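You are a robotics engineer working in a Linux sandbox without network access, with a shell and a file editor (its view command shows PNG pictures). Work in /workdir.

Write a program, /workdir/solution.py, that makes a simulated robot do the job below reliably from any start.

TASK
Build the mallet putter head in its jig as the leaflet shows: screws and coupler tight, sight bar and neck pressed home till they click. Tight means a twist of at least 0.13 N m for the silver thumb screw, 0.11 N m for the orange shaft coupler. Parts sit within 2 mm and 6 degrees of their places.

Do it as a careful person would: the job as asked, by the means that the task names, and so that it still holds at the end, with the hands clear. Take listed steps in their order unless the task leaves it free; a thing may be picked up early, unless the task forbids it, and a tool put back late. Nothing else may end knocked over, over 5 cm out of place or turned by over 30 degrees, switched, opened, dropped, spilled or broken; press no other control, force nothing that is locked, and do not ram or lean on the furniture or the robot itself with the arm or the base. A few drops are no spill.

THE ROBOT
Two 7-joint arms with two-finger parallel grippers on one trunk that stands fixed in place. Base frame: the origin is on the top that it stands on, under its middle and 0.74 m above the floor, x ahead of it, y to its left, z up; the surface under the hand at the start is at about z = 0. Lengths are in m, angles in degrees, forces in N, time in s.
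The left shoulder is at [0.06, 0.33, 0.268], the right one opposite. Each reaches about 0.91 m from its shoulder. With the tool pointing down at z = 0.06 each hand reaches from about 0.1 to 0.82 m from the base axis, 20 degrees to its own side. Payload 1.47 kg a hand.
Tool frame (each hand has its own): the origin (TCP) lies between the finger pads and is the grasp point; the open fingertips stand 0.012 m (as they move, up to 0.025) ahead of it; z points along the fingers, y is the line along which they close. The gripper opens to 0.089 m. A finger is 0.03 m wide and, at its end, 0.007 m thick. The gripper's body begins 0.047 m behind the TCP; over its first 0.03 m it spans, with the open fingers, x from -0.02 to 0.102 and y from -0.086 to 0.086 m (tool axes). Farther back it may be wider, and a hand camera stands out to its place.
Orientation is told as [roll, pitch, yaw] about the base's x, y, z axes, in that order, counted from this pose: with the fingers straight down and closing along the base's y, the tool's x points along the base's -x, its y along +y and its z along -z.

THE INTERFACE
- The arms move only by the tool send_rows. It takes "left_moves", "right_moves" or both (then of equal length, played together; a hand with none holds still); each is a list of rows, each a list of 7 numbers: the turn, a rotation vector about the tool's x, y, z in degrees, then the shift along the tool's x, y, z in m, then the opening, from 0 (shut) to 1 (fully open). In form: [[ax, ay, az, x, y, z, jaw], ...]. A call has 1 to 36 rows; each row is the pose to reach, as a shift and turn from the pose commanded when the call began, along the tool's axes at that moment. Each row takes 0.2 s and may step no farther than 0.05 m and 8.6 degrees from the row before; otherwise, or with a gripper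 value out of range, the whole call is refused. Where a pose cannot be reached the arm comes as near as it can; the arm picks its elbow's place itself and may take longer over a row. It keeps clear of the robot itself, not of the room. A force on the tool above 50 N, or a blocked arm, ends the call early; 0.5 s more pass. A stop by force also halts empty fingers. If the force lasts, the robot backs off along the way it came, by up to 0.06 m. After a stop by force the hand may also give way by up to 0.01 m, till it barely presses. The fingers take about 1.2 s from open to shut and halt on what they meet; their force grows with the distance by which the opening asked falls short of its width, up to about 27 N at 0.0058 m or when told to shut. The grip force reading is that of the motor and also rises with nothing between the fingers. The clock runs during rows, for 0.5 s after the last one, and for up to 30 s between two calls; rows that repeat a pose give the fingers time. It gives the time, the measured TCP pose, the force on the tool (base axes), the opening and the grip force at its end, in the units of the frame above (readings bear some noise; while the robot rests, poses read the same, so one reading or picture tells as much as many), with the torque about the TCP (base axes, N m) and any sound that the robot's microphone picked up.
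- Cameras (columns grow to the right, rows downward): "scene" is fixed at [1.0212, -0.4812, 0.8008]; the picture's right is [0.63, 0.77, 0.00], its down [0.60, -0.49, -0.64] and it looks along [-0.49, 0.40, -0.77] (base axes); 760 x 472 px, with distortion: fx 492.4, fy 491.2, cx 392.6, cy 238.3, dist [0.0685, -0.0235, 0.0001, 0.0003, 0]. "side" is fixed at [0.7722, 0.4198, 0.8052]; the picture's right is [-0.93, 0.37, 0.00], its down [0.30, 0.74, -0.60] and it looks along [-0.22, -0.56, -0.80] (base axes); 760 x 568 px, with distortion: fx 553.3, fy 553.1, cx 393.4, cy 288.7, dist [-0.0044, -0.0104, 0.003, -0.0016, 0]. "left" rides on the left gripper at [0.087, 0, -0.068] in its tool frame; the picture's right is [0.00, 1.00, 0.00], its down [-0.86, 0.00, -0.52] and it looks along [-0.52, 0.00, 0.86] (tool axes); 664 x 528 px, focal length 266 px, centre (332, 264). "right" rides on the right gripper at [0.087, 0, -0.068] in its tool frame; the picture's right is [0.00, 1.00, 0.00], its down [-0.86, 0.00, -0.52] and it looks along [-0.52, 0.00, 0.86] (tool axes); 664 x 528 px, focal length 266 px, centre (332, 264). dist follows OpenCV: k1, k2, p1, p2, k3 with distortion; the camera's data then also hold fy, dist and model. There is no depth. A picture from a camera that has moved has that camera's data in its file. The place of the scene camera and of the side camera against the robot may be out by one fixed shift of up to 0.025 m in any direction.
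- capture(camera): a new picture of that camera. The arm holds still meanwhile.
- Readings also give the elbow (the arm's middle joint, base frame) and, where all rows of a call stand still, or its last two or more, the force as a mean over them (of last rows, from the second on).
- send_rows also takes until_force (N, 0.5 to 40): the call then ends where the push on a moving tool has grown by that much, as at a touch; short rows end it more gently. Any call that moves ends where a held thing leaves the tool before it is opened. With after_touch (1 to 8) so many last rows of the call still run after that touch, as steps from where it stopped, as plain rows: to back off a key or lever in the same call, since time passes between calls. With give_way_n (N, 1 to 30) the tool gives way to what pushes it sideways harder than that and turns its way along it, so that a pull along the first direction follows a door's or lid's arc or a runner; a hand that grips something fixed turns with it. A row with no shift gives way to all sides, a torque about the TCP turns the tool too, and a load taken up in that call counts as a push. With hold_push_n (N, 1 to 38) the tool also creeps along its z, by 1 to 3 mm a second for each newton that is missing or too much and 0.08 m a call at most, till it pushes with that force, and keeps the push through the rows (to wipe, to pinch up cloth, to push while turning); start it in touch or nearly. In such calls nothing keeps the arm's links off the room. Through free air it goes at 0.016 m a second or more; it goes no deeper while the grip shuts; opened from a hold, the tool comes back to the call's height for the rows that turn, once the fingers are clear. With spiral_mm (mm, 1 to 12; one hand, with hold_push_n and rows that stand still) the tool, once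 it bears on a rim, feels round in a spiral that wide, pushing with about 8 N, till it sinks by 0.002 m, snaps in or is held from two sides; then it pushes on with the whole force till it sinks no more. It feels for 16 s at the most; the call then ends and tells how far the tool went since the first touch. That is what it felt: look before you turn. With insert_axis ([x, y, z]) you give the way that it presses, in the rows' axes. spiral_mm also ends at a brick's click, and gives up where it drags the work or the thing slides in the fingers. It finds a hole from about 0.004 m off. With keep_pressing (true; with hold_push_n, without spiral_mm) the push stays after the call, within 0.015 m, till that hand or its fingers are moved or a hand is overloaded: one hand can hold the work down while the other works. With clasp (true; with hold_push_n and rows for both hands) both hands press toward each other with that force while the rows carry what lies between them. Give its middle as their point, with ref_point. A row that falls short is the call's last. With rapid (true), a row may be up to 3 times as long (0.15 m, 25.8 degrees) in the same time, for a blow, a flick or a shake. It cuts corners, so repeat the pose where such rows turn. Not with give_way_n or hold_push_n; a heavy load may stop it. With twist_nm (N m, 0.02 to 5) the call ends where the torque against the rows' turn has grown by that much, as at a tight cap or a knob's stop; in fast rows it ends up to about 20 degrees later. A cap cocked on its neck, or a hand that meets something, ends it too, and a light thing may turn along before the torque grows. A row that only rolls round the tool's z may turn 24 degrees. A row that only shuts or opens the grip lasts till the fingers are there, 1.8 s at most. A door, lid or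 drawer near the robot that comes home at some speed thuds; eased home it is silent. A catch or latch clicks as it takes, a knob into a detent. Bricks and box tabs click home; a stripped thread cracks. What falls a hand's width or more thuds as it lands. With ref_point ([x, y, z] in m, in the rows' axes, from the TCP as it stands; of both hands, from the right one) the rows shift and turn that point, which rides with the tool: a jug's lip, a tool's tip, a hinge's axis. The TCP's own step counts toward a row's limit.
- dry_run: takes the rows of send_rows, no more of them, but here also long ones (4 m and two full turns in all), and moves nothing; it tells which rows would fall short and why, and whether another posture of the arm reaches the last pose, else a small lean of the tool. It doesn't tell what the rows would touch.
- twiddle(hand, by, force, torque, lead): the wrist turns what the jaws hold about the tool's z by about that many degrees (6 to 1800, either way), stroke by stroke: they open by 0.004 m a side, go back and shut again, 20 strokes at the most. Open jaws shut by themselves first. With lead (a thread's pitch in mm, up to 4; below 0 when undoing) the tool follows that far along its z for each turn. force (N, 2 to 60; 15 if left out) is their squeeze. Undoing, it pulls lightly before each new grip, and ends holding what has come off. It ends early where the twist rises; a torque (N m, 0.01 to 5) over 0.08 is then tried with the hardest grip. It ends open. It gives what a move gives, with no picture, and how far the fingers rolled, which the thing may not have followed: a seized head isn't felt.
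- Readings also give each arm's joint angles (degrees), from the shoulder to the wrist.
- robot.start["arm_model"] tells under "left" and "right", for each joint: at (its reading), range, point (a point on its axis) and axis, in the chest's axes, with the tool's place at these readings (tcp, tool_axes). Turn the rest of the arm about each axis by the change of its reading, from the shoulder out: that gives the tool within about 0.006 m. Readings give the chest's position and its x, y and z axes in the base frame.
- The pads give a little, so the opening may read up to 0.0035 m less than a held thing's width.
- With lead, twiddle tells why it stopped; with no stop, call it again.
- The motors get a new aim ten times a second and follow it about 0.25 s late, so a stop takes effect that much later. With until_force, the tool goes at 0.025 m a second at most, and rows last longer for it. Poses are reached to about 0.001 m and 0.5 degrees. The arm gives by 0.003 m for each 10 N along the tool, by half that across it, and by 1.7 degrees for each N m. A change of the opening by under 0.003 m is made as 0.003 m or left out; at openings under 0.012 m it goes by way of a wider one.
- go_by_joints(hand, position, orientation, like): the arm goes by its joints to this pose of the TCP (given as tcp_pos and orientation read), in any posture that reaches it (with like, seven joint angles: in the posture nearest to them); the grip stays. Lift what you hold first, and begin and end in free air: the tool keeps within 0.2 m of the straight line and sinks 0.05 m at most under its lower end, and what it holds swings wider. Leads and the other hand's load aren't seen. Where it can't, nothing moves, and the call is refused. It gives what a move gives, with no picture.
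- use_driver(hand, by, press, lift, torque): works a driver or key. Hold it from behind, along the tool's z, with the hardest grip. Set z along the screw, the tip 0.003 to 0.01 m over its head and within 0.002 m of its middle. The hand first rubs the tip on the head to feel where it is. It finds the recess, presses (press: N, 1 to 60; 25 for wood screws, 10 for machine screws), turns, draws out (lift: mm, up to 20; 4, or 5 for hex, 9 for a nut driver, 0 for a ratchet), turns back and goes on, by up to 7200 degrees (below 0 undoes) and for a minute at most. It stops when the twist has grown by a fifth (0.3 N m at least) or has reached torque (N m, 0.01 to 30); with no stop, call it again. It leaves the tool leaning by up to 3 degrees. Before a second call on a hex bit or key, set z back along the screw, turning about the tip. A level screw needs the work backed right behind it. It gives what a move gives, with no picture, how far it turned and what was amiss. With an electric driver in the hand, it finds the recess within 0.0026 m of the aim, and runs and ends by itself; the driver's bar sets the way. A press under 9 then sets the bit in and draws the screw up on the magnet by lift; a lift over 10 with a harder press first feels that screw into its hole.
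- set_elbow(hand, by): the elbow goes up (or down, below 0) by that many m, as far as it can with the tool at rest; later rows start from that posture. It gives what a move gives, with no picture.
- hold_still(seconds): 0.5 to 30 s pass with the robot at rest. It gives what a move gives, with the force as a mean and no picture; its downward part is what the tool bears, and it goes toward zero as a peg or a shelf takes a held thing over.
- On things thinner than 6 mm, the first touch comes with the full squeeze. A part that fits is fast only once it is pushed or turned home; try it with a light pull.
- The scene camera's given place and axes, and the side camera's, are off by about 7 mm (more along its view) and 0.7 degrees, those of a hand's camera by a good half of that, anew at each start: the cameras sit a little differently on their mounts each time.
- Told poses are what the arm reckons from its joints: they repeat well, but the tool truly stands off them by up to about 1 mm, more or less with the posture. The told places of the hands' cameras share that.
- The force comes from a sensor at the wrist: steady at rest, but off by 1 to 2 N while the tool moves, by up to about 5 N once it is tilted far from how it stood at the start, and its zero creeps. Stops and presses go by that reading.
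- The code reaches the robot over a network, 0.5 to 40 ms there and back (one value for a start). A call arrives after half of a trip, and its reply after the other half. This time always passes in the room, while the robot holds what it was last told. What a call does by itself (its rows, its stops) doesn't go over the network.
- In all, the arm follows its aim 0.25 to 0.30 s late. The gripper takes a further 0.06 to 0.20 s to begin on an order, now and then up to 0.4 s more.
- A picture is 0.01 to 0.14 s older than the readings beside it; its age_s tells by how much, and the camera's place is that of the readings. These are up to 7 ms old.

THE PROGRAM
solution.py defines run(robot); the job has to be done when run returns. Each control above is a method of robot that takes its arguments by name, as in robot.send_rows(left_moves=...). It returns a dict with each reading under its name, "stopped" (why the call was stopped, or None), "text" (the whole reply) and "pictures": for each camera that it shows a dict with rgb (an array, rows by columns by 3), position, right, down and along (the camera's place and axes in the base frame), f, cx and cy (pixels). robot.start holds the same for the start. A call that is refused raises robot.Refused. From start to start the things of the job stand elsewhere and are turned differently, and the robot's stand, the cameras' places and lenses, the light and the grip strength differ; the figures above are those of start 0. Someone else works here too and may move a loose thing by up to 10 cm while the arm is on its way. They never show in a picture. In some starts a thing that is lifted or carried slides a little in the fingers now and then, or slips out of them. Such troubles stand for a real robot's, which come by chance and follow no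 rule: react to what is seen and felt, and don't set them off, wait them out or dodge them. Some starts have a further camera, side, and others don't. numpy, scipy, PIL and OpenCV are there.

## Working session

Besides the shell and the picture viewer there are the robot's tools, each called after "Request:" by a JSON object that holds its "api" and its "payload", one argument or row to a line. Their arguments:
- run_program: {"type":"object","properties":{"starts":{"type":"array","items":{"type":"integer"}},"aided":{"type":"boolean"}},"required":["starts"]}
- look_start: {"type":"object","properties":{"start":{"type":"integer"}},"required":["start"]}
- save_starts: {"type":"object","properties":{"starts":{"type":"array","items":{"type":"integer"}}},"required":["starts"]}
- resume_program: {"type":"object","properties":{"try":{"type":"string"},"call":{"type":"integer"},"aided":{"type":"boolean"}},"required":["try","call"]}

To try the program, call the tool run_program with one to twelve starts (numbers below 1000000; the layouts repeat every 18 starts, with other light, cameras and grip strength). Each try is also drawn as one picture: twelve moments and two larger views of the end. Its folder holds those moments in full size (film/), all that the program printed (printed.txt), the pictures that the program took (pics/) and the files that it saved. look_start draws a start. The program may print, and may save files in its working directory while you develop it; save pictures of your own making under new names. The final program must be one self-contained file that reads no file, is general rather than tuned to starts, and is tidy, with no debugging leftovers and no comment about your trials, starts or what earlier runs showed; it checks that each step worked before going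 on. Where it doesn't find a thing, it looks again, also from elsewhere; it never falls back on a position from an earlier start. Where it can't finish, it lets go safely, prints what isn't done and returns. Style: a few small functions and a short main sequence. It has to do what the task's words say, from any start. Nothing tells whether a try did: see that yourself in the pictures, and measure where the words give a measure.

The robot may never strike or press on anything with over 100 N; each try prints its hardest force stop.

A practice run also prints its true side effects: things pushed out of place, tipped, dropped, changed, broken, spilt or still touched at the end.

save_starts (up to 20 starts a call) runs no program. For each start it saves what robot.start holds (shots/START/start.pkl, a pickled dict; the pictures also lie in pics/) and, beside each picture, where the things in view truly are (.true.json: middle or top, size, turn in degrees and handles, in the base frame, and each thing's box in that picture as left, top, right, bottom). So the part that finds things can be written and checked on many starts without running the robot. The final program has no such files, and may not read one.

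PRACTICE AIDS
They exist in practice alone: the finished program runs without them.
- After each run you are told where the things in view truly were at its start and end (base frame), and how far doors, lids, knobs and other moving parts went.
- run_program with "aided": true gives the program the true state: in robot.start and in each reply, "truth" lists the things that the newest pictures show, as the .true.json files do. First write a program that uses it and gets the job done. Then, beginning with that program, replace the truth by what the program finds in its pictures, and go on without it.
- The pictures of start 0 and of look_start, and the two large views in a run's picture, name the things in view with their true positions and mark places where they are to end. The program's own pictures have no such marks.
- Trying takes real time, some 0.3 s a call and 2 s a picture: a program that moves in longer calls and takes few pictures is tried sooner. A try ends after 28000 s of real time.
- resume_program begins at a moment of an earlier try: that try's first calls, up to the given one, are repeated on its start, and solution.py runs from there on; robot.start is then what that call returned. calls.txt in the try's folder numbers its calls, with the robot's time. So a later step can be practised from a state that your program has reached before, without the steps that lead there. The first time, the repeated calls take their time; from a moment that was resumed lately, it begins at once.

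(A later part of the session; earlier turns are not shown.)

```bash
cd /workdir; cat src/d_vision.py src/e_hand.py src/f_find.py
```

```text
# --------------------------------------------------------------------------------------------------------- seeing

FAINT = 160
TABLE = np.stack(np.meshgrid(np.arange(360, 730, 4), np.arange(-620, 620, 4), (7, 16, 24, 50), indexing='ij'), -1)


class Picture:
    """A hand camera's picture, with the tool's pose and the grippers that may stand in the way."""

    def __init__(self, data, tool, mount, grippers=(), white=170):
        self.tool, self.mount, self.grippers, self.white = tool, mount, grippers, white
        self.f, self.centre = data['f'], np.array([data['cx'], data['cy']]) - 0.5
        rgb = cv2.GaussianBlur(data['rgb'].astype(np.float32), (0, 0), 0.7)
        self.rgb, self.size = rgb.astype(np.uint8), np.array(rgb.shape[1::-1])
        tone = rgb / (0.5 * cv2.GaussianBlur(rgb.mean(2), (0, 0), 3)[..., None] + 60)
        self.gx, self.gy = (cv2.Sobel(tone, cv2.CV_32F, *way, scale=1000).astype(np.int16) for way in ((1, 0), (0, 1)))
        self.noise = float(np.median(norm(self.gx[:300:2, ::2], axis=2)))

    @property
    def camera(self):
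        return self.tool @ self.mount

    def pixels(self, points):
        """Where points of the camera's frame show."""
        return points[..., :2] / np.maximum(points[..., 2:], 1) * self.f + self.centre

    def covers(self, points):
        """Which points of the base frame lie in the picture with no gripper in front of them."""
        pixels = self.pixels(moved(inv(self.camera), points))
        seen = ((pixels > 3) & (pixels < self.size - 4)).all(1)
        for tool, boxes in self.grippers:
            seen &= ~boxes_hide(boxes, moved(inv(tool), points), moved(inv(tool), self.camera[:3, 3]))
        return seen

    def outline(self, shape, in_camera, others=()):
        """The shape's visible edge samples: their indices, pixels and normals in the picture."""
        index = shape.seen_from(inv(in_camera)[:3, 3])
        world = moved(self.camera @ in_camera, shape.lifted[index])
        keep = self.covers(world)
        for other, T in others:
            keep &= ~other.hides(moved(inv(T), world), moved(inv(T), self.camera[:3, 3]))
        index = index[keep]
        points = moved(in_camera, shape.points[index])
        pixels = self.pixels(points)
        along = self.pixels(points + shape.along[index] @ in_camera[:3, :3].T) - pixels
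        keep = norm(along, axis=1) * points[:, 2] / self.f > 0.3
        return index[keep], pixels[keep], unit(along[keep]) @ [[0, 1], [-1, 0]]

    def edge_maps(self):
        """For each of eight directions, how near a clear edge across it lies to each pixel (0 to 255)."""
        gx, gy = self.gx.astype(np.float32), self.gy.astype(np.float32)
        xx, yy, xy = (np.einsum('ijk,ijk->ij', a, b) for a, b in ((gx, gx), (gy, gy), (gx, gy)))
        strength = np.maximum(np.sqrt(xx + yy) - 2 * self.noise, 0)
        direction = np.round(np.arctan2(2 * xy, xx - yy) * 4 / np.pi).astype(int) % 8
        clear = 255 * strength / (strength + 2 * FAINT)
        maps = [cv2.dilate(clear * (direction == k), np.ones((3, 3))) for k in range(8)]
        maps = [np.maximum(maps[k], 0.7 * np.maximum(maps[k - 1], maps[k - 7])) for k in range(8)]
        return np.uint8([np.maximum(cv2.blur(m, (3, 3)) - 0.5 * cv2.blur(m, (21, 21)), 0) for m in maps])

    def table(self):
        """The pixels of the grid of points over the table, and which of them show."""
        seen = np.array([self.covers(row) for row in TABLE.reshape(len(TABLE), -1, 3)])
        points = moved(inv(self.camera), TABLE.reshape(*seen.shape, 3))
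        return self.pixels(points).astype(np.float32), seen & (norm(points, axis=2) < 1.7 * self.camera[2, 3])

    def table_colour(self):
        colours = sample(self.rgb, self.table[0])[self.table[1]].astype(float)
        warmth = (colours[:, 0] - colours[:, 2]) / (colours.sum(1) + 1)
        return np.median(colours[warmth < np.median(warmth)], 0)

    def likeness(self, colour, rgb):
        """How like a colour these pixels of the picture are (0 to 1)."""
        mix = np.float32([[1, 0, 1 / 3], [-1, 1, 1 / 3], [0, -1, 1 / 3]])
        off = (np.log(rgb / np.float32(self.white) + 0.08) @ mix - np.float32(colour[0])) / np.float32(colour[1])
        return np.exp(-np.einsum('ijk,ijk->ij', off, off))

    def explain(self, thing):
        """Takes the edges of a thing that has been found out of the search for the others."""
        _, pixels, normals = self.outline(thing.shape, inv(self.camera) @ thing.T)
        directions = np.round(np.arctan2(normals[:, 1], normals[:, 0]) * 8 / np.pi)
        for k, edges in enumerate(self.edge_maps):
            columns, rows = np.int32(np.round(pixels[(directions - k + 2) % 8 < 5])).T
            mask = np.zeros_like(edges)
            mask[rows, columns] = 1
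            edges[cv2.dilate(mask, np.ones((5, 5))) > 0] //= 3

    def edge_strength(self, pixels, normals):
        """How sharply the colour changes across the given normals, at pixels of shape (samples, offsets, 2)."""
        gx, gy = (sample(g, pixels) for g in (self.gx, self.gy))
        nx, ny = normals[:, None, None, 0], normals[:, None, None, 1]
        across, along = norm(gx * nx + gy * ny, axis=2), norm(gy * nx - gx * ny, axis=2)
        return np.maximum(across - along - self.noise, 0)

    def match(self, shape, poses, offsets):
        """A quick score of the shape's edges for each of the poses (rows), shifted by each offset (columns)."""
        T = inv(self.camera) @ poses
        R, at = T[:, :3, :3], T[:, None, :3, 3]
        index = np.array([shape.few_seen(tuple(way)) for way in np.round(4 * unit((-at @ R)[:, 0] - shape.centre))])
        points = shape.points[index] @ R.transpose(0, 2, 1) + at
        pixels = self.pixels(points)
        along = self.pixels(points + shape.along[index] @ R.transpose(0, 2, 1)) - pixels
        direction = np.round(np.arctan2(along[..., 1], along[..., 0]) * 8 / np.pi + 4).astype(int) % 8
        middle = points.mean((0, 1))
        shifts = self.pixels(middle + offsets @ self.camera[:3, :3]) - self.pixels(middle)
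        width, height = self.size
        inside = ((pixels > 0) & (pixels < self.size - 1)).all(2)
        flat = np.int32(np.round(pixels) @ [1, width] + direction * width * height)
        values = self.edge_maps.take(flat[..., None] + np.int32(np.round(shifts) @ [1, width]), mode='clip')
        return (values * inside[..., None]).sum(1, dtype=np.int32) / (255 * shape.matched)

    def nearest_edges(self, pixels, normals, reach):
        """For each sample, how far along its normal the best edge lies and how clear it is (0 to 1)."""
        offsets = np.arange(-reach - 1, reach + 1.1, 0.5)
        strength = self.edge_strength(pixels[:, None] + normals[:, None] * offsets[:, None], normals)
        before, middle, after = strength[:, :-2], strength[:, 1:-1], strength[:, 2:]
        clear = middle / (middle + FAINT) * ((middle >= before) & (middle > after))
        best = np.arange(len(pixels)), np.argmax(clear * np.exp(-(offsets[1:-1] / reach) ** 2), 1)
        fine = (before[best] - after[best]) / (2 * (before + after - 2 * middle)[best] - 1e-9)
        return offsets[1:-1][best[1]] + 0.5 * np.clip(fine, -1, 1), clear[best]


def sample(image, pixels):
    pixels = pixels.astype(np.float32)
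    return cv2.remap(image, pixels[..., 0], pixels[..., 1], cv2.INTER_LINEAR)


def boxes_hide(boxes, points, eye):
    """Which points lie behind one of the boxes (rows of low and high corner), seen from the eye."""
    ways = (eye - points)[:, None] + 1e-9
    a, b = (boxes[:, 0] - points[:, None]) / ways, (boxes[:, 1] - points[:, None]) / ways
    enter, leave = np.minimum(a, b).max(2), np.maximum(a, b).min(2)
    return ((enter < leave) & (leave > 0.02) & (leave < 0.9)).any(1)


def adjust(sights, spread, reaches=(6, 4, 3, 2, 1.5, 1.5)):
    """Fits parameters, each zero give or take its spread, so that shapes' edges fall on the pictures' edges.

    sights(x) lists (picture, shape, the shape's pose in the camera's frame, the things that may hide it).
    Returns the parameters and the share of the edges that was found, for each sight.
    """
    spread = np.array(spread, float)
    x, nudge = np.zeros(len(spread)), np.eye(len(spread)) * 0.01
    for reach in reaches:
        nudged = [sights(x + d) for d in nudge]
        slopes, misses, weights = [], [], []
        for k, (picture, shape, T, others) in enumerate(sights(x)):
            index, pixels, normals = picture.outline(shape, T, others)
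            miss, clear = picture.nearest_edges(pixels, normals, reach) if len(index) else (np.zeros(0),) * 2
            ends = np.array([picture.pixels(moved(s[k][2], shape.points[index])) for s in nudged])
            slopes.append(((ends - pixels) * normals).sum(2).T * 100)
            misses.append(miss)
            weights.append(clear)
        J, miss, clear = np.vstack(slopes), np.concatenate(misses), np.concatenate(weights)
        step = np.zeros(len(x))
        for scale in (1, 0.5, 0.3, 0.3):
            weight = clear / (1 + ((miss - J @ step) / (scale * reach)) ** 2) ** 2 / reach ** 2
            step = np.linalg.solve(J.T * weight @ J + np.diag(spread ** -2), J.T * weight @ miss - x / spread ** 2)
        x = x + step
    found = [clear * np.exp(-((miss - J @ step) / 0.9) ** 2) for J, miss, clear in zip(slopes, misses, weights)]
    return x, found


# --------------------------------------------------------------------------------------------------------- moving

REACH = 715


def upright(at, yaw):
    """The tool's pose with the fingers straight down."""
    return pose(at, (0, 0, yaw)) @ DOWN


def lean_and_yaw(T):
    """Splits a tool's orientation into a yaw with the fingers down, followed by a lean (a rotation vector)."""
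    lean = unit(np.cross((0, 0, -1), T[:3, 2])) * angle((0, 0, -1), T[:3, 2])
    flat = pose(turn=-lean) @ T @ DOWN
    return lean, np.degrees(np.arctan2(flat[1, 0], flat[0, 0]))


def wrap(degrees, middle=0.0):
    return (degrees - middle + 180) % 360 - 180 + middle


class Hand:
    """One arm with its gripper and camera."""

    def __init__(self, robot, name):
        self.robot, self.name, self.side = robot, name, 1 if name == 'left' else -1
        self.shoulder = np.array([60, 330 * self.side, 268])
        self.mount, self.white, self.opening, self.other = MOUNT, 170, OPEN, None
        self.yaw, self.part, self.grip, self.clicked = 180 + 90 * self.side, None, None, False
        self.read(robot.start)

    def read(self, reply):
        self.reply = reply
        self.T = np.eye(4)
        self.T[:3, :3] = Rotation.from_euler('xyz', reply[f'{self.name}_orientation'], degrees=True).as_matrix()
        self.T = self.aim = placed(self.T @ DOWN, np.multiply(reply[f'{self.name}_tcp_pos'], 1000))
        self.width = reply[f'{self.name}_grip_width'] * 1000
        self.force = np.array(reply[f'{self.name}_contact_force'])
        self.joints = reply[f'{self.name}_joint angles']
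        self.clicked |= bool(re.search('heard:.*(snap|click)', reply.get('text', '')))
        return reply

    def arm(self, T):
        """The way from the shoulder to the wrist."""
        return moved(T, np.array([0, 0, -247])) - self.shoulder

    def heading(self, T):
        """The arm's direction; the wrist's range of yaw begins and ends there."""
        return np.degrees(np.arctan2(*self.arm(T)[1::-1]))

    def can_reach(self, T):
        return 280 < norm(self.arm(T)) < REACH and abs(wrap(lean_and_yaw(T)[1] - self.heading(T) - 180)) < 160

    def within_reach(self, T):
        """The pose, drawn toward the shoulder if it is too far out."""
        way = self.arm(T)
        excess = max(norm(way[:2]) - np.sqrt((REACH - 3) ** 2 - way[2] ** 2), 0)
        return shift(*-excess * unit(way[:2])) @ T

    def path(self, goals, step):
        """The poses, a row apart, on straight lines through the goals, with the wrist kept inside its range."""
        lean, yaw = lean_and_yaw(self.aim)
        last = np.r_[self.aim[:3, 3], lean, wrap(yaw, self.heading(self.T) + 180 + self.side * self.joints[6])]
        for goal in goals:
            lean, yaw = lean_and_yaw(goal)
            near = abs(wrap(yaw - last[6])) < 25
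            end = np.r_[goal[:3, 3], lean, wrap(yaw, last[6] if near else self.heading(goal) + 180)]
            change = end - last
            count = int(max(norm(change[:3]) / step, (norm(change[3:6]) + abs(change[6])) / 8)) + 1
            for k in *range(1, count + 1), count:
                x = last + change * k / count
                yield pose(x[:3], x[3:6]) @ spin(z=x[6]) @ DOWN
            last = end

    def move(self, *goals, opening=None, step=45, **options):
        """Moves through the goals, if any, while the fingers go to the opening. Returns why it stopped early."""
        self.opening = self.opening if opening is None else min(opening, OPEN)
        poses = list(self.path(goals or [self.aim], step))
        for start in range(0, len(poses), 36):
            batch = [inv(self.aim) @ T for T in poses[start:start + 36]]
            rows = np.array([[*turn_of(T), *T[:3, 3] / 1000, self.opening / OPEN] for T in batch]).tolist()
            aim = self.aim @ batch[-1]
            if self.read(self.robot.send_rows(**{f'{self.name}_moves': rows}, **options))['stopped']:
                break
            miss = inv(aim) @ self.T
            if norm(miss[:3, 3]) < 1:
                self.aim = aim @ pose(miss[:3, 3] / 3, turn_of(miss) / 3)
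        return self.reply['stopped']

    def push(self, force, **options):
        """Presses straight down with this force."""
        down = (-self.T[2, :3]).tolist()
        self.move(*[self.aim] * 4, hold_push_n=force, **options, **({'insert_axis': down} if options else {}))

    def twiddle(self, by, torque):
        """Screws in what is between the fingers. Returns the torque that ended it, or None if it still turns."""
        reply = self.read(self.robot.twiddle(hand=self.name, by=by, force=15, torque=torque, lead=0.8))
        found = re.search(r'([\d.]+) N m', reply['stopped'] or '')
        return found and float(found[1])

    def swing(self, T):
        """Goes to a pose in free air by the joints, which brings the elbow back to its natural place."""
        heading = self.heading(T)
        like = [-self.side * heading, 0, 0, 110, 0, 70, self.side * wrap(lean_and_yaw(T)[1] - heading - 180)]
        orientation = Rotation.from_matrix((T @ DOWN)[:3, :3]).as_euler('xyz', degrees=True)
        self.read(self.robot.go_by_joints(hand=self.name, position=(T[:3, 3] / 1000).tolist(),
                                          orientation=orientation.tolist(), like=np.array(like).tolist()))

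    def look(self):
        data = self.robot.capture(camera=self.name)['pictures'][self.name]
        grippers = [(self.T, gripper_boxes(round(self.width))[:-1]),
                    (self.other.T, gripper_boxes(round(self.other.width)))]
        return Picture(data, self.T, self.mount, grippers, self.white)


# -------------------------------------------------------------------------------------------------------- finding

def grid(*axes):
    return np.stack(np.meshgrid(*axes, indexing='ij'), -1).reshape(-1, len(axes))


def span(half, step):
    return np.arange(-(half // step), half // step + 1) * step


def nudged(T, centre, x):
    """The pose shifted by x[:3] and turned by x[3:] about a point of its own, along the base's axes."""
    turn = pose(turn=x[3:6]) @ T
    return placed(turn, moved(T, centre) + x[:3] - turn[:3, :3] @ centre)


def refine(shape, T, pictures, others=(), spread=(3, 3, 3, 8, 8, 8), reaches=(6, 4, 3, 2, 1.5)):
    """The pose near T at which the shape fits the pictures best, and how well each of its edge samples is found."""
    views = [(p, inv(p.camera)) for p in pictures]
    x, found = adjust(lambda x: [(p, shape, C @ U, others) for U in [nudged(T, shape.centre, x)] for p, C in views],
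                      spread, reaches)
    return nudged(T, shape.centre, x), np.concatenate(found)


def share(found):
    return found.sum() / (len(found) + 10)


def inside(things, points):
    return np.any([points[..., 2] < -1] + [k.shape.holds(moved(inv(k.T), points)) for k in things], 0)


def guesses(shape, rest, at, offsets, pictures, known):
    """The two best (score, pose) of a shape that rests in this way with its lowest point at an offset from at."""
    rest = placed(rest, -rest[:3, :3] @ shape.centre)
    height = -moved(rest, shape.corners)[:, 2].min()
    rest[2, 3] += height
    poses = np.array([pose(at, (0, 0, yaw)) @ rest for yaw in np.arange(0, 360, max(170 / shape.radius, 2))])
    scores = np.mean([p.match(shape, poses, offsets) for p in pictures], 0)
    scores[:, inside(known, offsets + at + (0, 0, 0.7 * height))] = 0
    best = scores.max(1)
    peaks = np.flatnonzero((best >= np.roll(best, 1)) & (best >= np.roll(best, -1)))
    return [(best[k], pose(offsets[scores[k].argmax()]) @ poses[k]) for k in peaks[np.argsort(-best[peaks])][:2]]


def nearest_views(pictures, at, radius):
    around = np.array([*at[:2], 15.0]) + grid([-1, 1], [-1, 1], [0]) * radius / 2
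    pictures = [p for p in pictures if p.covers(around).sum() > 2]
    return sorted(pictures, key=lambda p: norm(p.camera[:3, 3] - around.mean(0)))[:4]


def plausible(thing, T, pictures, known):
    """About 1 if the thing at this pose has its colour in the pictures and is not sunk into anything, else less."""
    inner = moved(T, thing.shape.skin[::len(thing.shape.skin) // 100 + 1] * 0.7 + thing.shape.centre * 0.3)
    colours = [sample(p.rgb, p.pixels(moved(inv(p.camera), inner))[None]) for p in pictures]
    sunk = inside(known, inner).mean()
    return 1.2 * np.mean([p.likeness(thing.colour, c) for p, c in zip(pictures, colours)]) ** 0.4 * (1 - sunk)


def fit(thing, T, pictures, known, **options):
    """Refines a thing's pose T. Returns (score, pose)."""
    T, found = refine(thing.shape, T, pictures, [(k.shape, k.T) for k in known], **options)
    edges = found.sum() / (0.7 * len(found) + 0.1 * len(pictures) * (~thing.shape.smooth).sum())
    return edges * plausible(thing, T, pictures, known), T


def locate(thing, places, pictures, known, tries):
    """The best (score, pose) of a thing that lies near one of the places, on the table or on the known things."""
    shape, starts = thing.shape, []
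    ground, reach = np.vstack([np.zeros(3)] + [k.skin for k in known]), 8 if shape.radius < 20 else 12
    for at in places:
        views = nearest_views(pictures, at, shape.radius)
        top = ground[norm(ground[:, :2] - at[:2], axis=1) < 15, 2].max(initial=0) if thing.holds else 0
        offsets = grid(span(reach, 2), span(reach, 2), np.arange(0, min(top, 36) + 3, 4.5))
        for rest in thing.rests if len(views) > 1 else ():
            starts += [(score * plausible(thing, T, views, known), T, views)
                       for score, T in guesses(shape, rest, (*at[:2], 0), offsets, views, known)]
    return max((fit(thing, T, views, known, reaches=(6, 6, 4, 4, 3, 2, 1.5))
                for _, T, views in sorted(starts, key=first, reverse=True)[:tries]), key=first, default=(0, None))


def spots(thing, pictures, known, board):
    """The likeliest places of a thing: with its colour and unexplained edges in all pictures, and near its board."""
    votes = views = 0
    for p in pictures:
        vote = p.likeness(thing.colour, p.rgb)
        if norm(thing.colour[0][:2]) < 0.2:
            vote *= cv2.GaussianBlur(cv2.subtract(p.edge_maps.max(0), 20), (0, 0), 1.5) / 100
        pixels, seen = p.table
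        votes, views = votes + seen * np.log(sample(cv2.GaussianBlur(vote, (0, 0), 3), pixels) + 0.05), views + seen
    votes = np.exp((votes - 3) / (views + 1)).reshape(TABLE.shape[:3]) - 0.05
    votes[inside(known, TABLE)] = 0
    votes = cv2.GaussianBlur(votes.max(2), (0, 0), thing.shape.radius / 14, borderType=cv2.BORDER_CONSTANT)
    places = TABLE[:, :, 0]
    if board:
        votes /= 1 + (norm(np.maximum(abs(moved(inv(board.T), places)) - board.shape.high, 0), axis=2) / 60) ** 3
    while votes.max() > 0.003:
        at = places.reshape(-1, 3)[votes.argmax(), :2]
        votes[norm(places[..., :2] - at, axis=2) < 18] = 0
        yield at


def find(thing, pictures, known, board=None):
    """The best (score, pose) of a thing anywhere in the pictures."""
    places, best = spots(thing, pictures, known, board), (0, None)
    for count in (3, 5, 8, 12, 12):
        if best[0] < 0.5:
            best = max(best, locate(thing, itertools.islice(places, count), pictures, known, 6), key=first)
    if best[0]:
        best = max(best, locate(thing, [moved(best[1], thing.shape.centre)], pictures, known, 12), key=first)
    return best


def calibrate_by_fingers(picture):
    """The camera's true place on its hand, from the open fingers in one of its pictures."""
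    picture.grippers, grippers = (), picture.grippers
    best = []
    for depth in span(16, 4):
        T = picture.tool @ pose(depth * MOUNT[:3, 2]) @ spin(x=90)
        offsets = grid(span(14, 1), span(14, 1), [0]) @ picture.camera[:3, :3].T
        scores = picture.match(FINGERS, T[None], offsets)[0]
        best.append((scores.max(), pose(offsets[scores.argmax()]) @ T))
    fits = [refine(FINGERS, T, [picture], spread=(3, 3, 3, 0.3, 0.3, 0.3))
            for _, T in sorted(best, key=lambda b: -b[0])[:3]]
    T, found = max(fits, key=lambda fit: share(fit[1]))
    picture.grippers = grippers
    return share(found), spin(x=90) @ inv(T) @ picture.camera



def calibrate_by_jig(mount, T, pictures):
    """Improves the camera's place on its hand, and the jig's pose T, with pictures from several places."""
    bare = [copy.copy(p) for p in pictures[::3]]
    for picture in bare:
        picture.grippers = ()

    def sights(x):
        in_camera, jig = inv(mount @ pose(x[:3], x[3:6])), T @ pose(x[6:9], x[9:])
        return ([(p, JIG, in_camera @ inv(p.tool) @ jig, ()) for p in pictures]
                + [(p, FINGERS, in_camera @ spin(x=90), ()) for p in bare])

    x, _ = adjust(sights, (1, 1, 1, 0.3, 0.3, 0.3, 3, 3, 2, 0.05, 0.05, 1))
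    return mount @ pose(x[:3], x[3:6]), T @ pose(x[6:9], x[9:])
```

```bash
cd /workdir; cat src/g_grip.py src/h_job.py
```

```text
# ------------------------------------------------------------------------------------------------ choosing a grip

# A grip's tool is the tool's pose in the part's frame; with a final grip the part can be put into its place.
Grip = collections.namedtuple('Grip', 'cost tool width opening final')
CORNERS = grid([0, 1], [0, 1], [0, 1])
BOX_EDGES = np.array([p for p in grid(*[np.linspace(0, 1, 9)] * 3) if (p % 1 == 0).sum() > 1])


def gap(boxes, tool, points):
    """How near the points come to the boxes of a gripper, up to 4 mm."""
    local = moved(inv(tool), points)
    local = local[(local[:, 2] < -42) | ((abs(local[:, 0]) < 21) & (local[:, 2] < 29))][:, None]
    off = np.maximum(np.maximum(boxes[:, 0] - local, local - boxes[:, 1]), 0)
    return np.sqrt(np.einsum('ijk,ijk->ij', off, off).min(initial=16))


def edge_points(boxes):
    return (boxes[:, :1] + BOX_EDGES * (boxes[:, 1:] - boxes[:, :1])).reshape(-1, 3)


def lowest(boxes, tool):
    return moved(tool, boxes[:, CORNERS, [0, 1, 2]])[..., 2].min()


def room(boxes, tool, points, floor=0.0):
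    """How near a gripper comes to the points and to the table."""
    low = lowest(boxes, tool)
    return min(low - floor + 0.5, gap(boxes, tool, points[points[:, 2] > low - 4])) if low > floor else 0


def surroundings(things, at):
    """The points of the things that a gripper at this place might touch."""
    points = np.vstack([np.zeros((0, 3))] + [thing.skin for thing in things])
    return points[(points[:, 2] > 1) & (norm(points[:, :2] - at[:2], axis=1) < 40 + 2 * points[:, 2])]


def awkward(hand, tool):
    """A cost for an arm's pose; the camera is to keep away from the leaflet behind the work."""
    return (abs(wrap(lean_and_yaw(tool)[1] - 180)) / 110) ** 4 if hand.can_reach(tool) else np.inf


@functools.cache
def grips(part, hold, tilt):
    """The grips on one of a part's holds with the fingers tilted by so much from the part's own 'down'."""
    axis, width, point = part.holds[hold]
    z, found = pose(turn=axis * tilt)[:3, :3] @ (0, 0, -1), []
    for flip, aside, depth in grid((1, -1), (0, 5, -5, 9, -9, 11, -11, 12.5, -12.5, 14, -14), (4.5, 3, 1.5, 0, -1.5)):
        tool = np.eye(4)
        tool[:3, :3] = np.c_[np.cross(axis * flip, z), axis * flip, z]
        tool[:3, 3] = point + tool[:3, :3] @ (aside, 0, depth - fingertip(width))
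        skin = moved(inv(tool), part.shape.skin)
        if gap(gripper_boxes(width), AS_IS, skin[abs(skin[:, 1]) > width / 2 + 0.3]) > 0.8:
            final = hold == 0 and depth > 0 and (tilt == aside == 0 if part.torque else abs(tilt) < 30)
            slant = (tilt / 8) ** 2 if final else 3 + (((tilt + 45) % 90 - 45) / 18) ** 2
            cost = (aside / 7) ** 2 + (4.5 - depth) ** 2 / 2 + slant
            found += [Grip(cost + (8 - play) / 3, tool, width, max(width + play, 12.5), final) for play in (8, 5)]
    return sorted(found, key=first)


def options(part):
    """(cost, the part's pose up to its symmetry, grip) for all grips from about above, the best first."""
    found = []
    for symmetry, (hold, (axis, _, _)) in itertools.product(part.symmetries, enumerate(part.holds)):
        T = part.T @ symmetry
        steepest = np.degrees(np.arctan2(-T[2, :3] @ np.cross(axis, (0, 0, -1)), T[2, 2]))
        for tilt in range(-174, 181, 6):
            lean = np.degrees(np.arccos(np.cos(np.radians(tilt - steepest)) * norm(np.cross(T[2, :3], axis)) * 0.9999))
            if lean < 32 and (tilt % 12 == 0 or tilt % 90 < 7 or tilt % 90 > 83):
                found += [(grip.cost + (lean / 15) ** 2, T, grip) for grip in grips(part, hold, tilt)]
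    return sorted(found, key=first)


@functools.cache
def second_grip(part, tool, width):
    """The cost of passing a part on, and the other hand's (symmetry, final grip), if there is one."""
    best, tool, giver = (np.inf, None), np.reshape(tool, (4, 4)), gripper_boxes(width + 8, width)
    takers = [grip for grip in grips(part, 0, 0) if grip.final and grip.cost < 3.1 and grip.opening > grip.width + 7]
    taker = gripper_boxes(takers[0].opening, takers[0].width)
    giver_edges, taker_edges = edge_points(giver), edge_points(taker)
    for grip, symmetry in itertools.product(takers, [s for s in part.symmetries if abs(s[0, 0]) > 0.99]):
        between = inv(tool) @ symmetry @ grip.tool
        cost = grip.cost + 1 + between[2, 0] + 30 * max(between[2, 2], 0)
        if cost < best[0] and gap(giver, inv(between), taker_edges[:len(BOX_EDGES)]) > 0.9:
            space = min(gap(giver, inv(between), taker_edges), gap(taker, between, giver_edges))
            if space > 0.9:
                best = min(best, (cost + 2 * max(2 - space, 0), (symmetry, grip)), key=first)
    return best


def choose_grip(hand, part, things):
    """The best (cost, part's pose, grip, other hand's grip if it has to be turned over) for a part where it lies."""
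    points, floor = surroundings(things, part.centre), min(part.skin[:, 2].min() - 0.25, 0)
    beside = points[points[:, 2] > part.skin[:, 2].min() + 3] - part.centre
    best, aside = (np.inf, None, None, None), 7 if norm(beside[:, :2], axis=1).min(initial=99) < 45 else 25
    for cost, T, grip in options(part):
        if cost > best[0]:
            break
        space = room(gripper_boxes(grip.opening, grip.width), T @ grip.tool, points, floor)
        cost += 2 * max(3 - space, 0) ** 2 + awkward(hand, T @ grip.tool) if space > 0.9 else np.inf
        if cost < best[0]:
            passing, second = (0, None) if grip.final else second_grip(part, tuple(grip.tool.flat), grip.width)
            best = min(best, (cost + passing, T, grip, second), (cost + aside, T, grip, None), key=first)
    return best


# -------------------------------------------------------------------------------------------------------- the job

SURE = 0.42


class Job:
    """The two hands and what they know of the table."""

    def __init__(self, robot):
        self.robot = robot
        self.left, self.right = self.hands = Hand(robot, 'left'), Hand(robot, 'right')
        self.left.other, self.right.other = self.right, self.left
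        self.things = make_things()
        self.jig, self.weight_board, self.neck_board, *self.parts = self.things
        self.done = []

    def known(self, but=None):
        return [thing for thing in self.things if thing.T is not None and thing is not but]

    def board_of(self, part):
        return self.weight_board if self.parts.index(part) < 7 else self.neck_board

    def hand_for(self, part):
        """The hand that has to stretch least for the part and its seat."""
        tools = [upright(at, 0) for at in (part.centre, moved(part.seat, part.shape.centre))]
        return min(self.hands, key=lambda hand: max(norm(hand.arm(tool)) for tool in tools))

    # Getting about

    def clear_height(self, hand, start, goal):
        """How high the TCP has to stay between two poses for the gripper and its load to pass over everything."""
        points = np.vstack([np.zeros((1, 3))] + [thing.skin[::17] for thing in self.known()])
        line = np.linspace(start[:2, 3], goal[:2, 3], 12)
        away = norm(points[:, None, :2] - line, axis=2).min(1)
        top = (points[:, 2] - np.interp(away, (65, 80, 130, 150), (0, 30, 30, 200))).max(initial=0)
        load = moved(inv(hand.grip.tool), hand.part.shape.corners) if hand.part else np.zeros((1, 3))
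        body = np.vstack([edge_points(gripper_boxes(16)), load])
        return top + 12 - min((body @ T[2, :3]).min() for T in (start, goal))

    def raised(self, hand, T):
        return placed(T, (*T[:2, 3], max(T[2, 3], self.clear_height(hand, T, T))))

    def travel(self, hand, goal, **options):
        """Takes a hand up, over and down to a pose."""
        z = self.clear_height(hand, hand.aim, goal)
        way = [placed(T, (*T[:2, 3], z)) for T in (hand.aim, goal) if T[2, 3] < z - 1]
        if hand.move(*way, goal, **options) or norm(hand.T[:3, 3] - goal[:3, 3]) > 4:
            raise Failed(f'the {hand.name} hand did not get where it was to go')

    def park(self, hand):
        """Takes a hand out of the other one's way."""
        goal = upright((500, self.jig.centre[1] + hand.side * 370, 230), hand.yaw)
        if norm(hand.T[:3, 3] - goal[:3, 3]) > 5:
            self.travel(hand, goal)

    # Looking

    def view(self, hand, T):
        self.travel(hand, hand.within_reach(self.raised(hand, T)))
        return hand.look()

    def set_up(self):
        for hand in self.hands:
            hand.move(placed(hand.T, np.maximum(hand.T[:3, 3], (450, -np.inf, 330))), opening=OPEN)
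            hand.swing(upright((500, hand.side * 400, 300), hand.yaw))
        for hand in self.right, self.left:
            self.calibrate(hand)
            self.survey(hand)
            self.park(hand)

    def calibrate(self, hand):
        """Finds the jig, and where exactly the camera sits on its hand."""
        pictures = [self.view(hand, upright((x, hand.side * y + 40, 250), hand.yaw)) for x, y in ((470, 110), (580, 0))]
        hand.white = pictures[0].table_colour()
        hand.mount = max((calibrate_by_fingers(p) for p in pictures), key=first)[1]
        for picture in pictures:
            picture.mount, picture.white = hand.mount, hand.white
        score, T = find(self.jig, pictures, [])
        if score < SURE:
            raise Failed('the jig is not in sight')
        pictures += [self.view(hand, upright((T[0, 3] + x, T[1, 3] + hand.side * y, 130), hand.yaw))
                     for x, y in ((60, -70), (-50, -70), (-50, 30), (60, 30))]
        hand.mount, self.jig.T = calibrate_by_jig(hand.mount, T, pictures)

    def survey(self, hand):
        """Sweeps over a hand's side of the table and finds what belongs there."""
        y = self.jig.centre[1]
        pictures = [self.view(hand, upright((620 - 150 * (k % 2), y + hand.side * (50 + 60 * k), 130), hand.yaw))
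                    for k in range(7)]
        board = self.neck_board if hand is self.left else self.weight_board
        wanted = [part for part in self.parts if self.board_of(part) is board and part not in self.done]
        wanted.sort(key=lambda part: (part.shape.radius < 35, -norm(part.colour[0])))
        for thing in wanted:
            thing.T = None
        for thing in self.jig, board, *wanted:
            if thing is not self.jig:
                score, T = find(thing, pictures, self.known(thing), None if thing is board else board)
                thing.T = T if score > SURE else None
            for picture in pictures if thing.T is not None else ():
                picture.explain(thing)

    def look_closely(self, hand, part, yaw):
        """Measures a part from three sides."""
        around = upright(part.centre + (0, 0, 55), yaw)
        pictures = [self.view(hand, around @ shift(x, y)) for x, y in ((-70, 45), (-70, -45), (0, 0))]
        score, T = locate(part, [part.centre], pictures, self.known(part), 10)
        if score < SURE:
            part.T = None
            raise Failed(f'the {part.name} is no longer where it was')
        part.T = T

    # Taking

    def close_on(self, hand, part, T, grip):
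        """Brings the open fingers round a part with the pose T and shuts them."""
        tool = T @ grip.tool
        hand.move(tool, until_force=5)
        if norm(hand.T[:3, 3] - tool[:3, 3]) < 2.5:
            hand.move(opening=0)
            if -4 < hand.width - grip.width < 1.5:
                miss = inv(tool) @ hand.T
                hand.part, hand.grip, part.T = part, grip._replace(tool=grip.tool @ shift(miss[0, 3], 0, miss[2, 3])), None
                return
        hand.move(opening=grip.opening)
        hand.move(tool @ shift(z=-30))
        raise Failed(f'the fingers missed the {part.name}')

    def pick_up(self, part):
        """Picks a part up where it lies. Returns the hand, and the other hand's grip if it has to be turned."""
        hand = self.hand_for(part)
        self.park(hand.other)
        _, T, grip, _ = choose_grip(hand, part, self.known(part))
        self.look_closely(hand, part, lean_and_yaw(T @ grip.tool)[1] if grip else hand.yaw)
        _, T, grip, second = choose_grip(hand, part, self.known(part))
        if not grip:
            raise Failed(f'there is no room to take hold of the {part.name}')
        self.travel(hand, T @ grip.tool @ shift(z=-25), opening=grip.opening)
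        self.close_on(hand, part, T, grip)
        hand.move(shift(z=20) @ hand.aim, step=10)
        return hand, second

    def let_go(self, hand, back=35):
        """Opens the fingers and draws them back; the part stays where it is."""
        hand.part.T, hand.part = hand.T @ inv(hand.grip.tool), None
        hand.move(opening=hand.grip.opening)
        hand.move(hand.aim @ shift(z=-back), step=15)

    def put_aside(self, hand):
        """Puts the part in a hand down where there is room all round it."""
        hands = self.hands if hand.grip.final else [hand]
        places = np.array([at for at in grid(np.arange(430, 661, 15), span(600, 15), [90])
                           if all(norm(h.arm(upright(at, 0))) < REACH - 50 for h in hands)])[:, :2]
        taken = np.vstack([thing.skin[::17, :2] for thing in self.known()])
        free = np.array([norm(taken - at, axis=1).min() for at in places])
        at = places[np.argmax(np.minimum(free, 65) - norm(places - hand.T[:2, 3], axis=1) / 30)]
        T = hand.aim @ inv(hand.grip.tool)
        tool = pose((*(at - T[:2, 3]), -moved(T, hand.part.shape.corners)[:, 2].min())) @ hand.aim
        self.travel(hand, shift(z=8) @ tool)
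        hand.move(shift(z=-3) @ tool, until_force=2)
        self.let_go(hand)

    def meeting(self, giver, between):
        """The giver's pose over the jig for passing a part to a hand that has this pose in the giver's frame."""
        across, choices = unit(between[:3, 2] - (0, 0, 1)) * giver.side, []
        for roll in range(0, 360, 30):
            T = spin(y=roll) @ pose(turn=unit(np.cross(across, Y) + (1e-6, 0, 0)) * angle(across, Y))
            tools = (giver, T), (giver.other, T @ between)
            height = max(self.clear_height(hand, *[shift(*self.jig.centre) @ tool] * 2) - tool[2, 3] for hand, tool in tools)
            at = shift(max(self.jig.centre[0], 500), self.jig.centre[1], max(height + 30, 150))
            cost = sum(awkward(hand, at @ tool) + 10 * (1 + tool[2, 2]) ** 2 for hand, tool in tools) + height / 50
            choices.append((cost, at @ T))
        return min(choices, key=first)[1]

    def hand_over(self, giver, symmetry, grip):
        """Passes the part to the other hand, which takes it by its top."""
        taker, part = giver.other, giver.part
        self.travel(giver, self.meeting(giver, inv(giver.grip.tool) @ symmetry @ grip.tool))
        T, pictures = giver.T @ inv(giver.grip.tool) @ symmetry, []
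        self.travel(taker, T @ grip.tool @ shift(z=-90), opening=OPEN)
        for x, y, z in (20, 40, -55), (20, -40, -55), (0, 0, -30):
            taker.move(T @ grip.tool @ shift(x, y, z))
            pictures.append(taker.look())
        T, _ = refine(part.shape, T, pictures, spread=(2, 2, 2, 2, 2, 2))
        taker.move(T @ grip.tool @ shift(z=-20), opening=grip.opening)
        self.close_on(taker, part, T, grip)
        self.let_go(giver, 40)
        part.T = None
        giver.move(giver.aim @ shift(z=-50))
        self.park(giver)
        return taker

    def fetch(self, part):
        """Returns the hand that holds the part ready to go in."""
        for _ in range(4):
            if part.T is None:
                self.survey(self.left if self.board_of(part) is self.neck_board else self.right)
            hand, second = self.pick_up(part)
            if second:
                hand = self.hand_over(hand, *second)
            if hand.grip.final and self.place_for(hand)[0] is not None:
                return hand
            self.put_aside(hand)
        raise Failed(f'the {part.name} cannot be turned upright')

    # Putting in

    def place_for(self, hand):
        """Which of its like poses the part in a hand is to have, and how far the fingers have to stop short."""
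        part, grip, best = hand.part, hand.grip, (np.inf, None, None)
        points, boxes = surroundings(self.known(), part.seat[:3, 3]), gripper_boxes(grip.opening, grip.width)
        for symmetry in [s for s in part.symmetries if s[2, 2] > 0]:
            tool = part.seat @ symmetry @ grip.tool
            cost = awkward(hand, shift(z=part.rim + 8) @ tool @ spin(z=50 * bool(part.torque)))
            for short in range(int(part.rim)) if cost < best[0] else ():
                if room(boxes, shift(z=short) @ tool, points) > 0.9:
                    best = min(best, (cost + short / 2, symmetry, short), key=first)
                    break
        return best[1:]

    def line_up(self, hand):
        """Holds the part just over its seat. Returns the tool's pose with the part home, and the height to let go."""
        part = hand.part
        symmetry, short = self.place_for(hand)
        over = shift(z=part.rim + 8) @ part.seat @ symmetry @ hand.grip.tool
        pictures = [self.view(hand, over @ shift(x, y)) for x, y in ((-60, 40), (-60, -40), (0, 0))]
        others = [(thing.shape, thing.T) for thing in self.known(part.base)]
        part.base.T, _ = refine(part.base.shape, part.base.T, pictures, others, (2, 2, 2, 0.1, 0.1, 2))
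        held(hand, pictures)
        tool = part.seat @ symmetry @ hand.grip.tool
        self.travel(hand, shift(z=part.rim + 4) @ tool)
        return tool, short

    def put_in(self, hand):
        """Lowers the part into its seat, feeling for the opening if it meets the rim, and fastens it."""
        part = hand.part
        tool, short = self.line_up(hand)
        limit, hand.clicked = tool[2, 3] + max(short, part.catch) + 1.8, False
        hand.move(shift(z=short) @ tool, until_force=4)
        if hand.T[2, 3] > limit:
            hand.push(8, spiral_mm=4)
        if hand.T[2, 3] > limit:
            hand.move(shift(z=part.rim + 10) @ tool)
            raise Failed(f'the {part.name} did not go in')
        if part.torque:
            self.tighten(hand, tool)
        elif part.catch:
            self.press_home(hand)
        self.let_go(hand)

    def press_home(self, hand):
        for force in 22, 30, 38:
            if not hand.clicked:
                hand.push(force)
        if not hand.clicked:
            raise Failed(f'the {hand.part.name} did not click')

    def tighten(self, hand, tool):
        part = hand.part
        hand.push(3)
        for by in 360, 720, 720, 720, 720, 720, 720:
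            torque = hand.twiddle(by, 1.5 * part.torque)
            if torque:
                break
            hand.move(tool, opening=hand.grip.opening)
        if not torque or torque < 1.1 * part.torque:
            raise Failed(f'the {part.name} did not get tight')

    def check(self, hand, part):
        """Looks whether a part sits in its place."""
        over = placed(hand.aim, part.seat[:3, 3] + (0, 0, part.shape.high[2] + 45))
        pictures = [self.view(hand, over @ shift(x, y)) for x, y in ((-30, 45), (-30, -45), (10, 0))]
        score, T = max((fit(part, shift(z=z) @ part.seat, pictures, self.known(part), spread=(1, 1, 3, 2, 2, 2))
                        for z in (0, 3, 6, 9)), key=first)
        part.T = T
        return score, T

    def assemble(self, part):
        hand = self.fetch(part)
        self.put_in(hand)
        self.check(hand, part)
        self.done.append(part)


def held(hand, pictures):
    """Measures how the part lies in the fingers."""
    views = [copy.copy(p) for p in pictures]
    for view in views:
        view.tool, view.grippers = AS_IS, [(AS_IS, view.grippers[0][1])]
    return refine(hand.part.shape, inv(hand.grip.tool), views, spread=(1.5, 0.3, 3, 1, 5, 1))
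```

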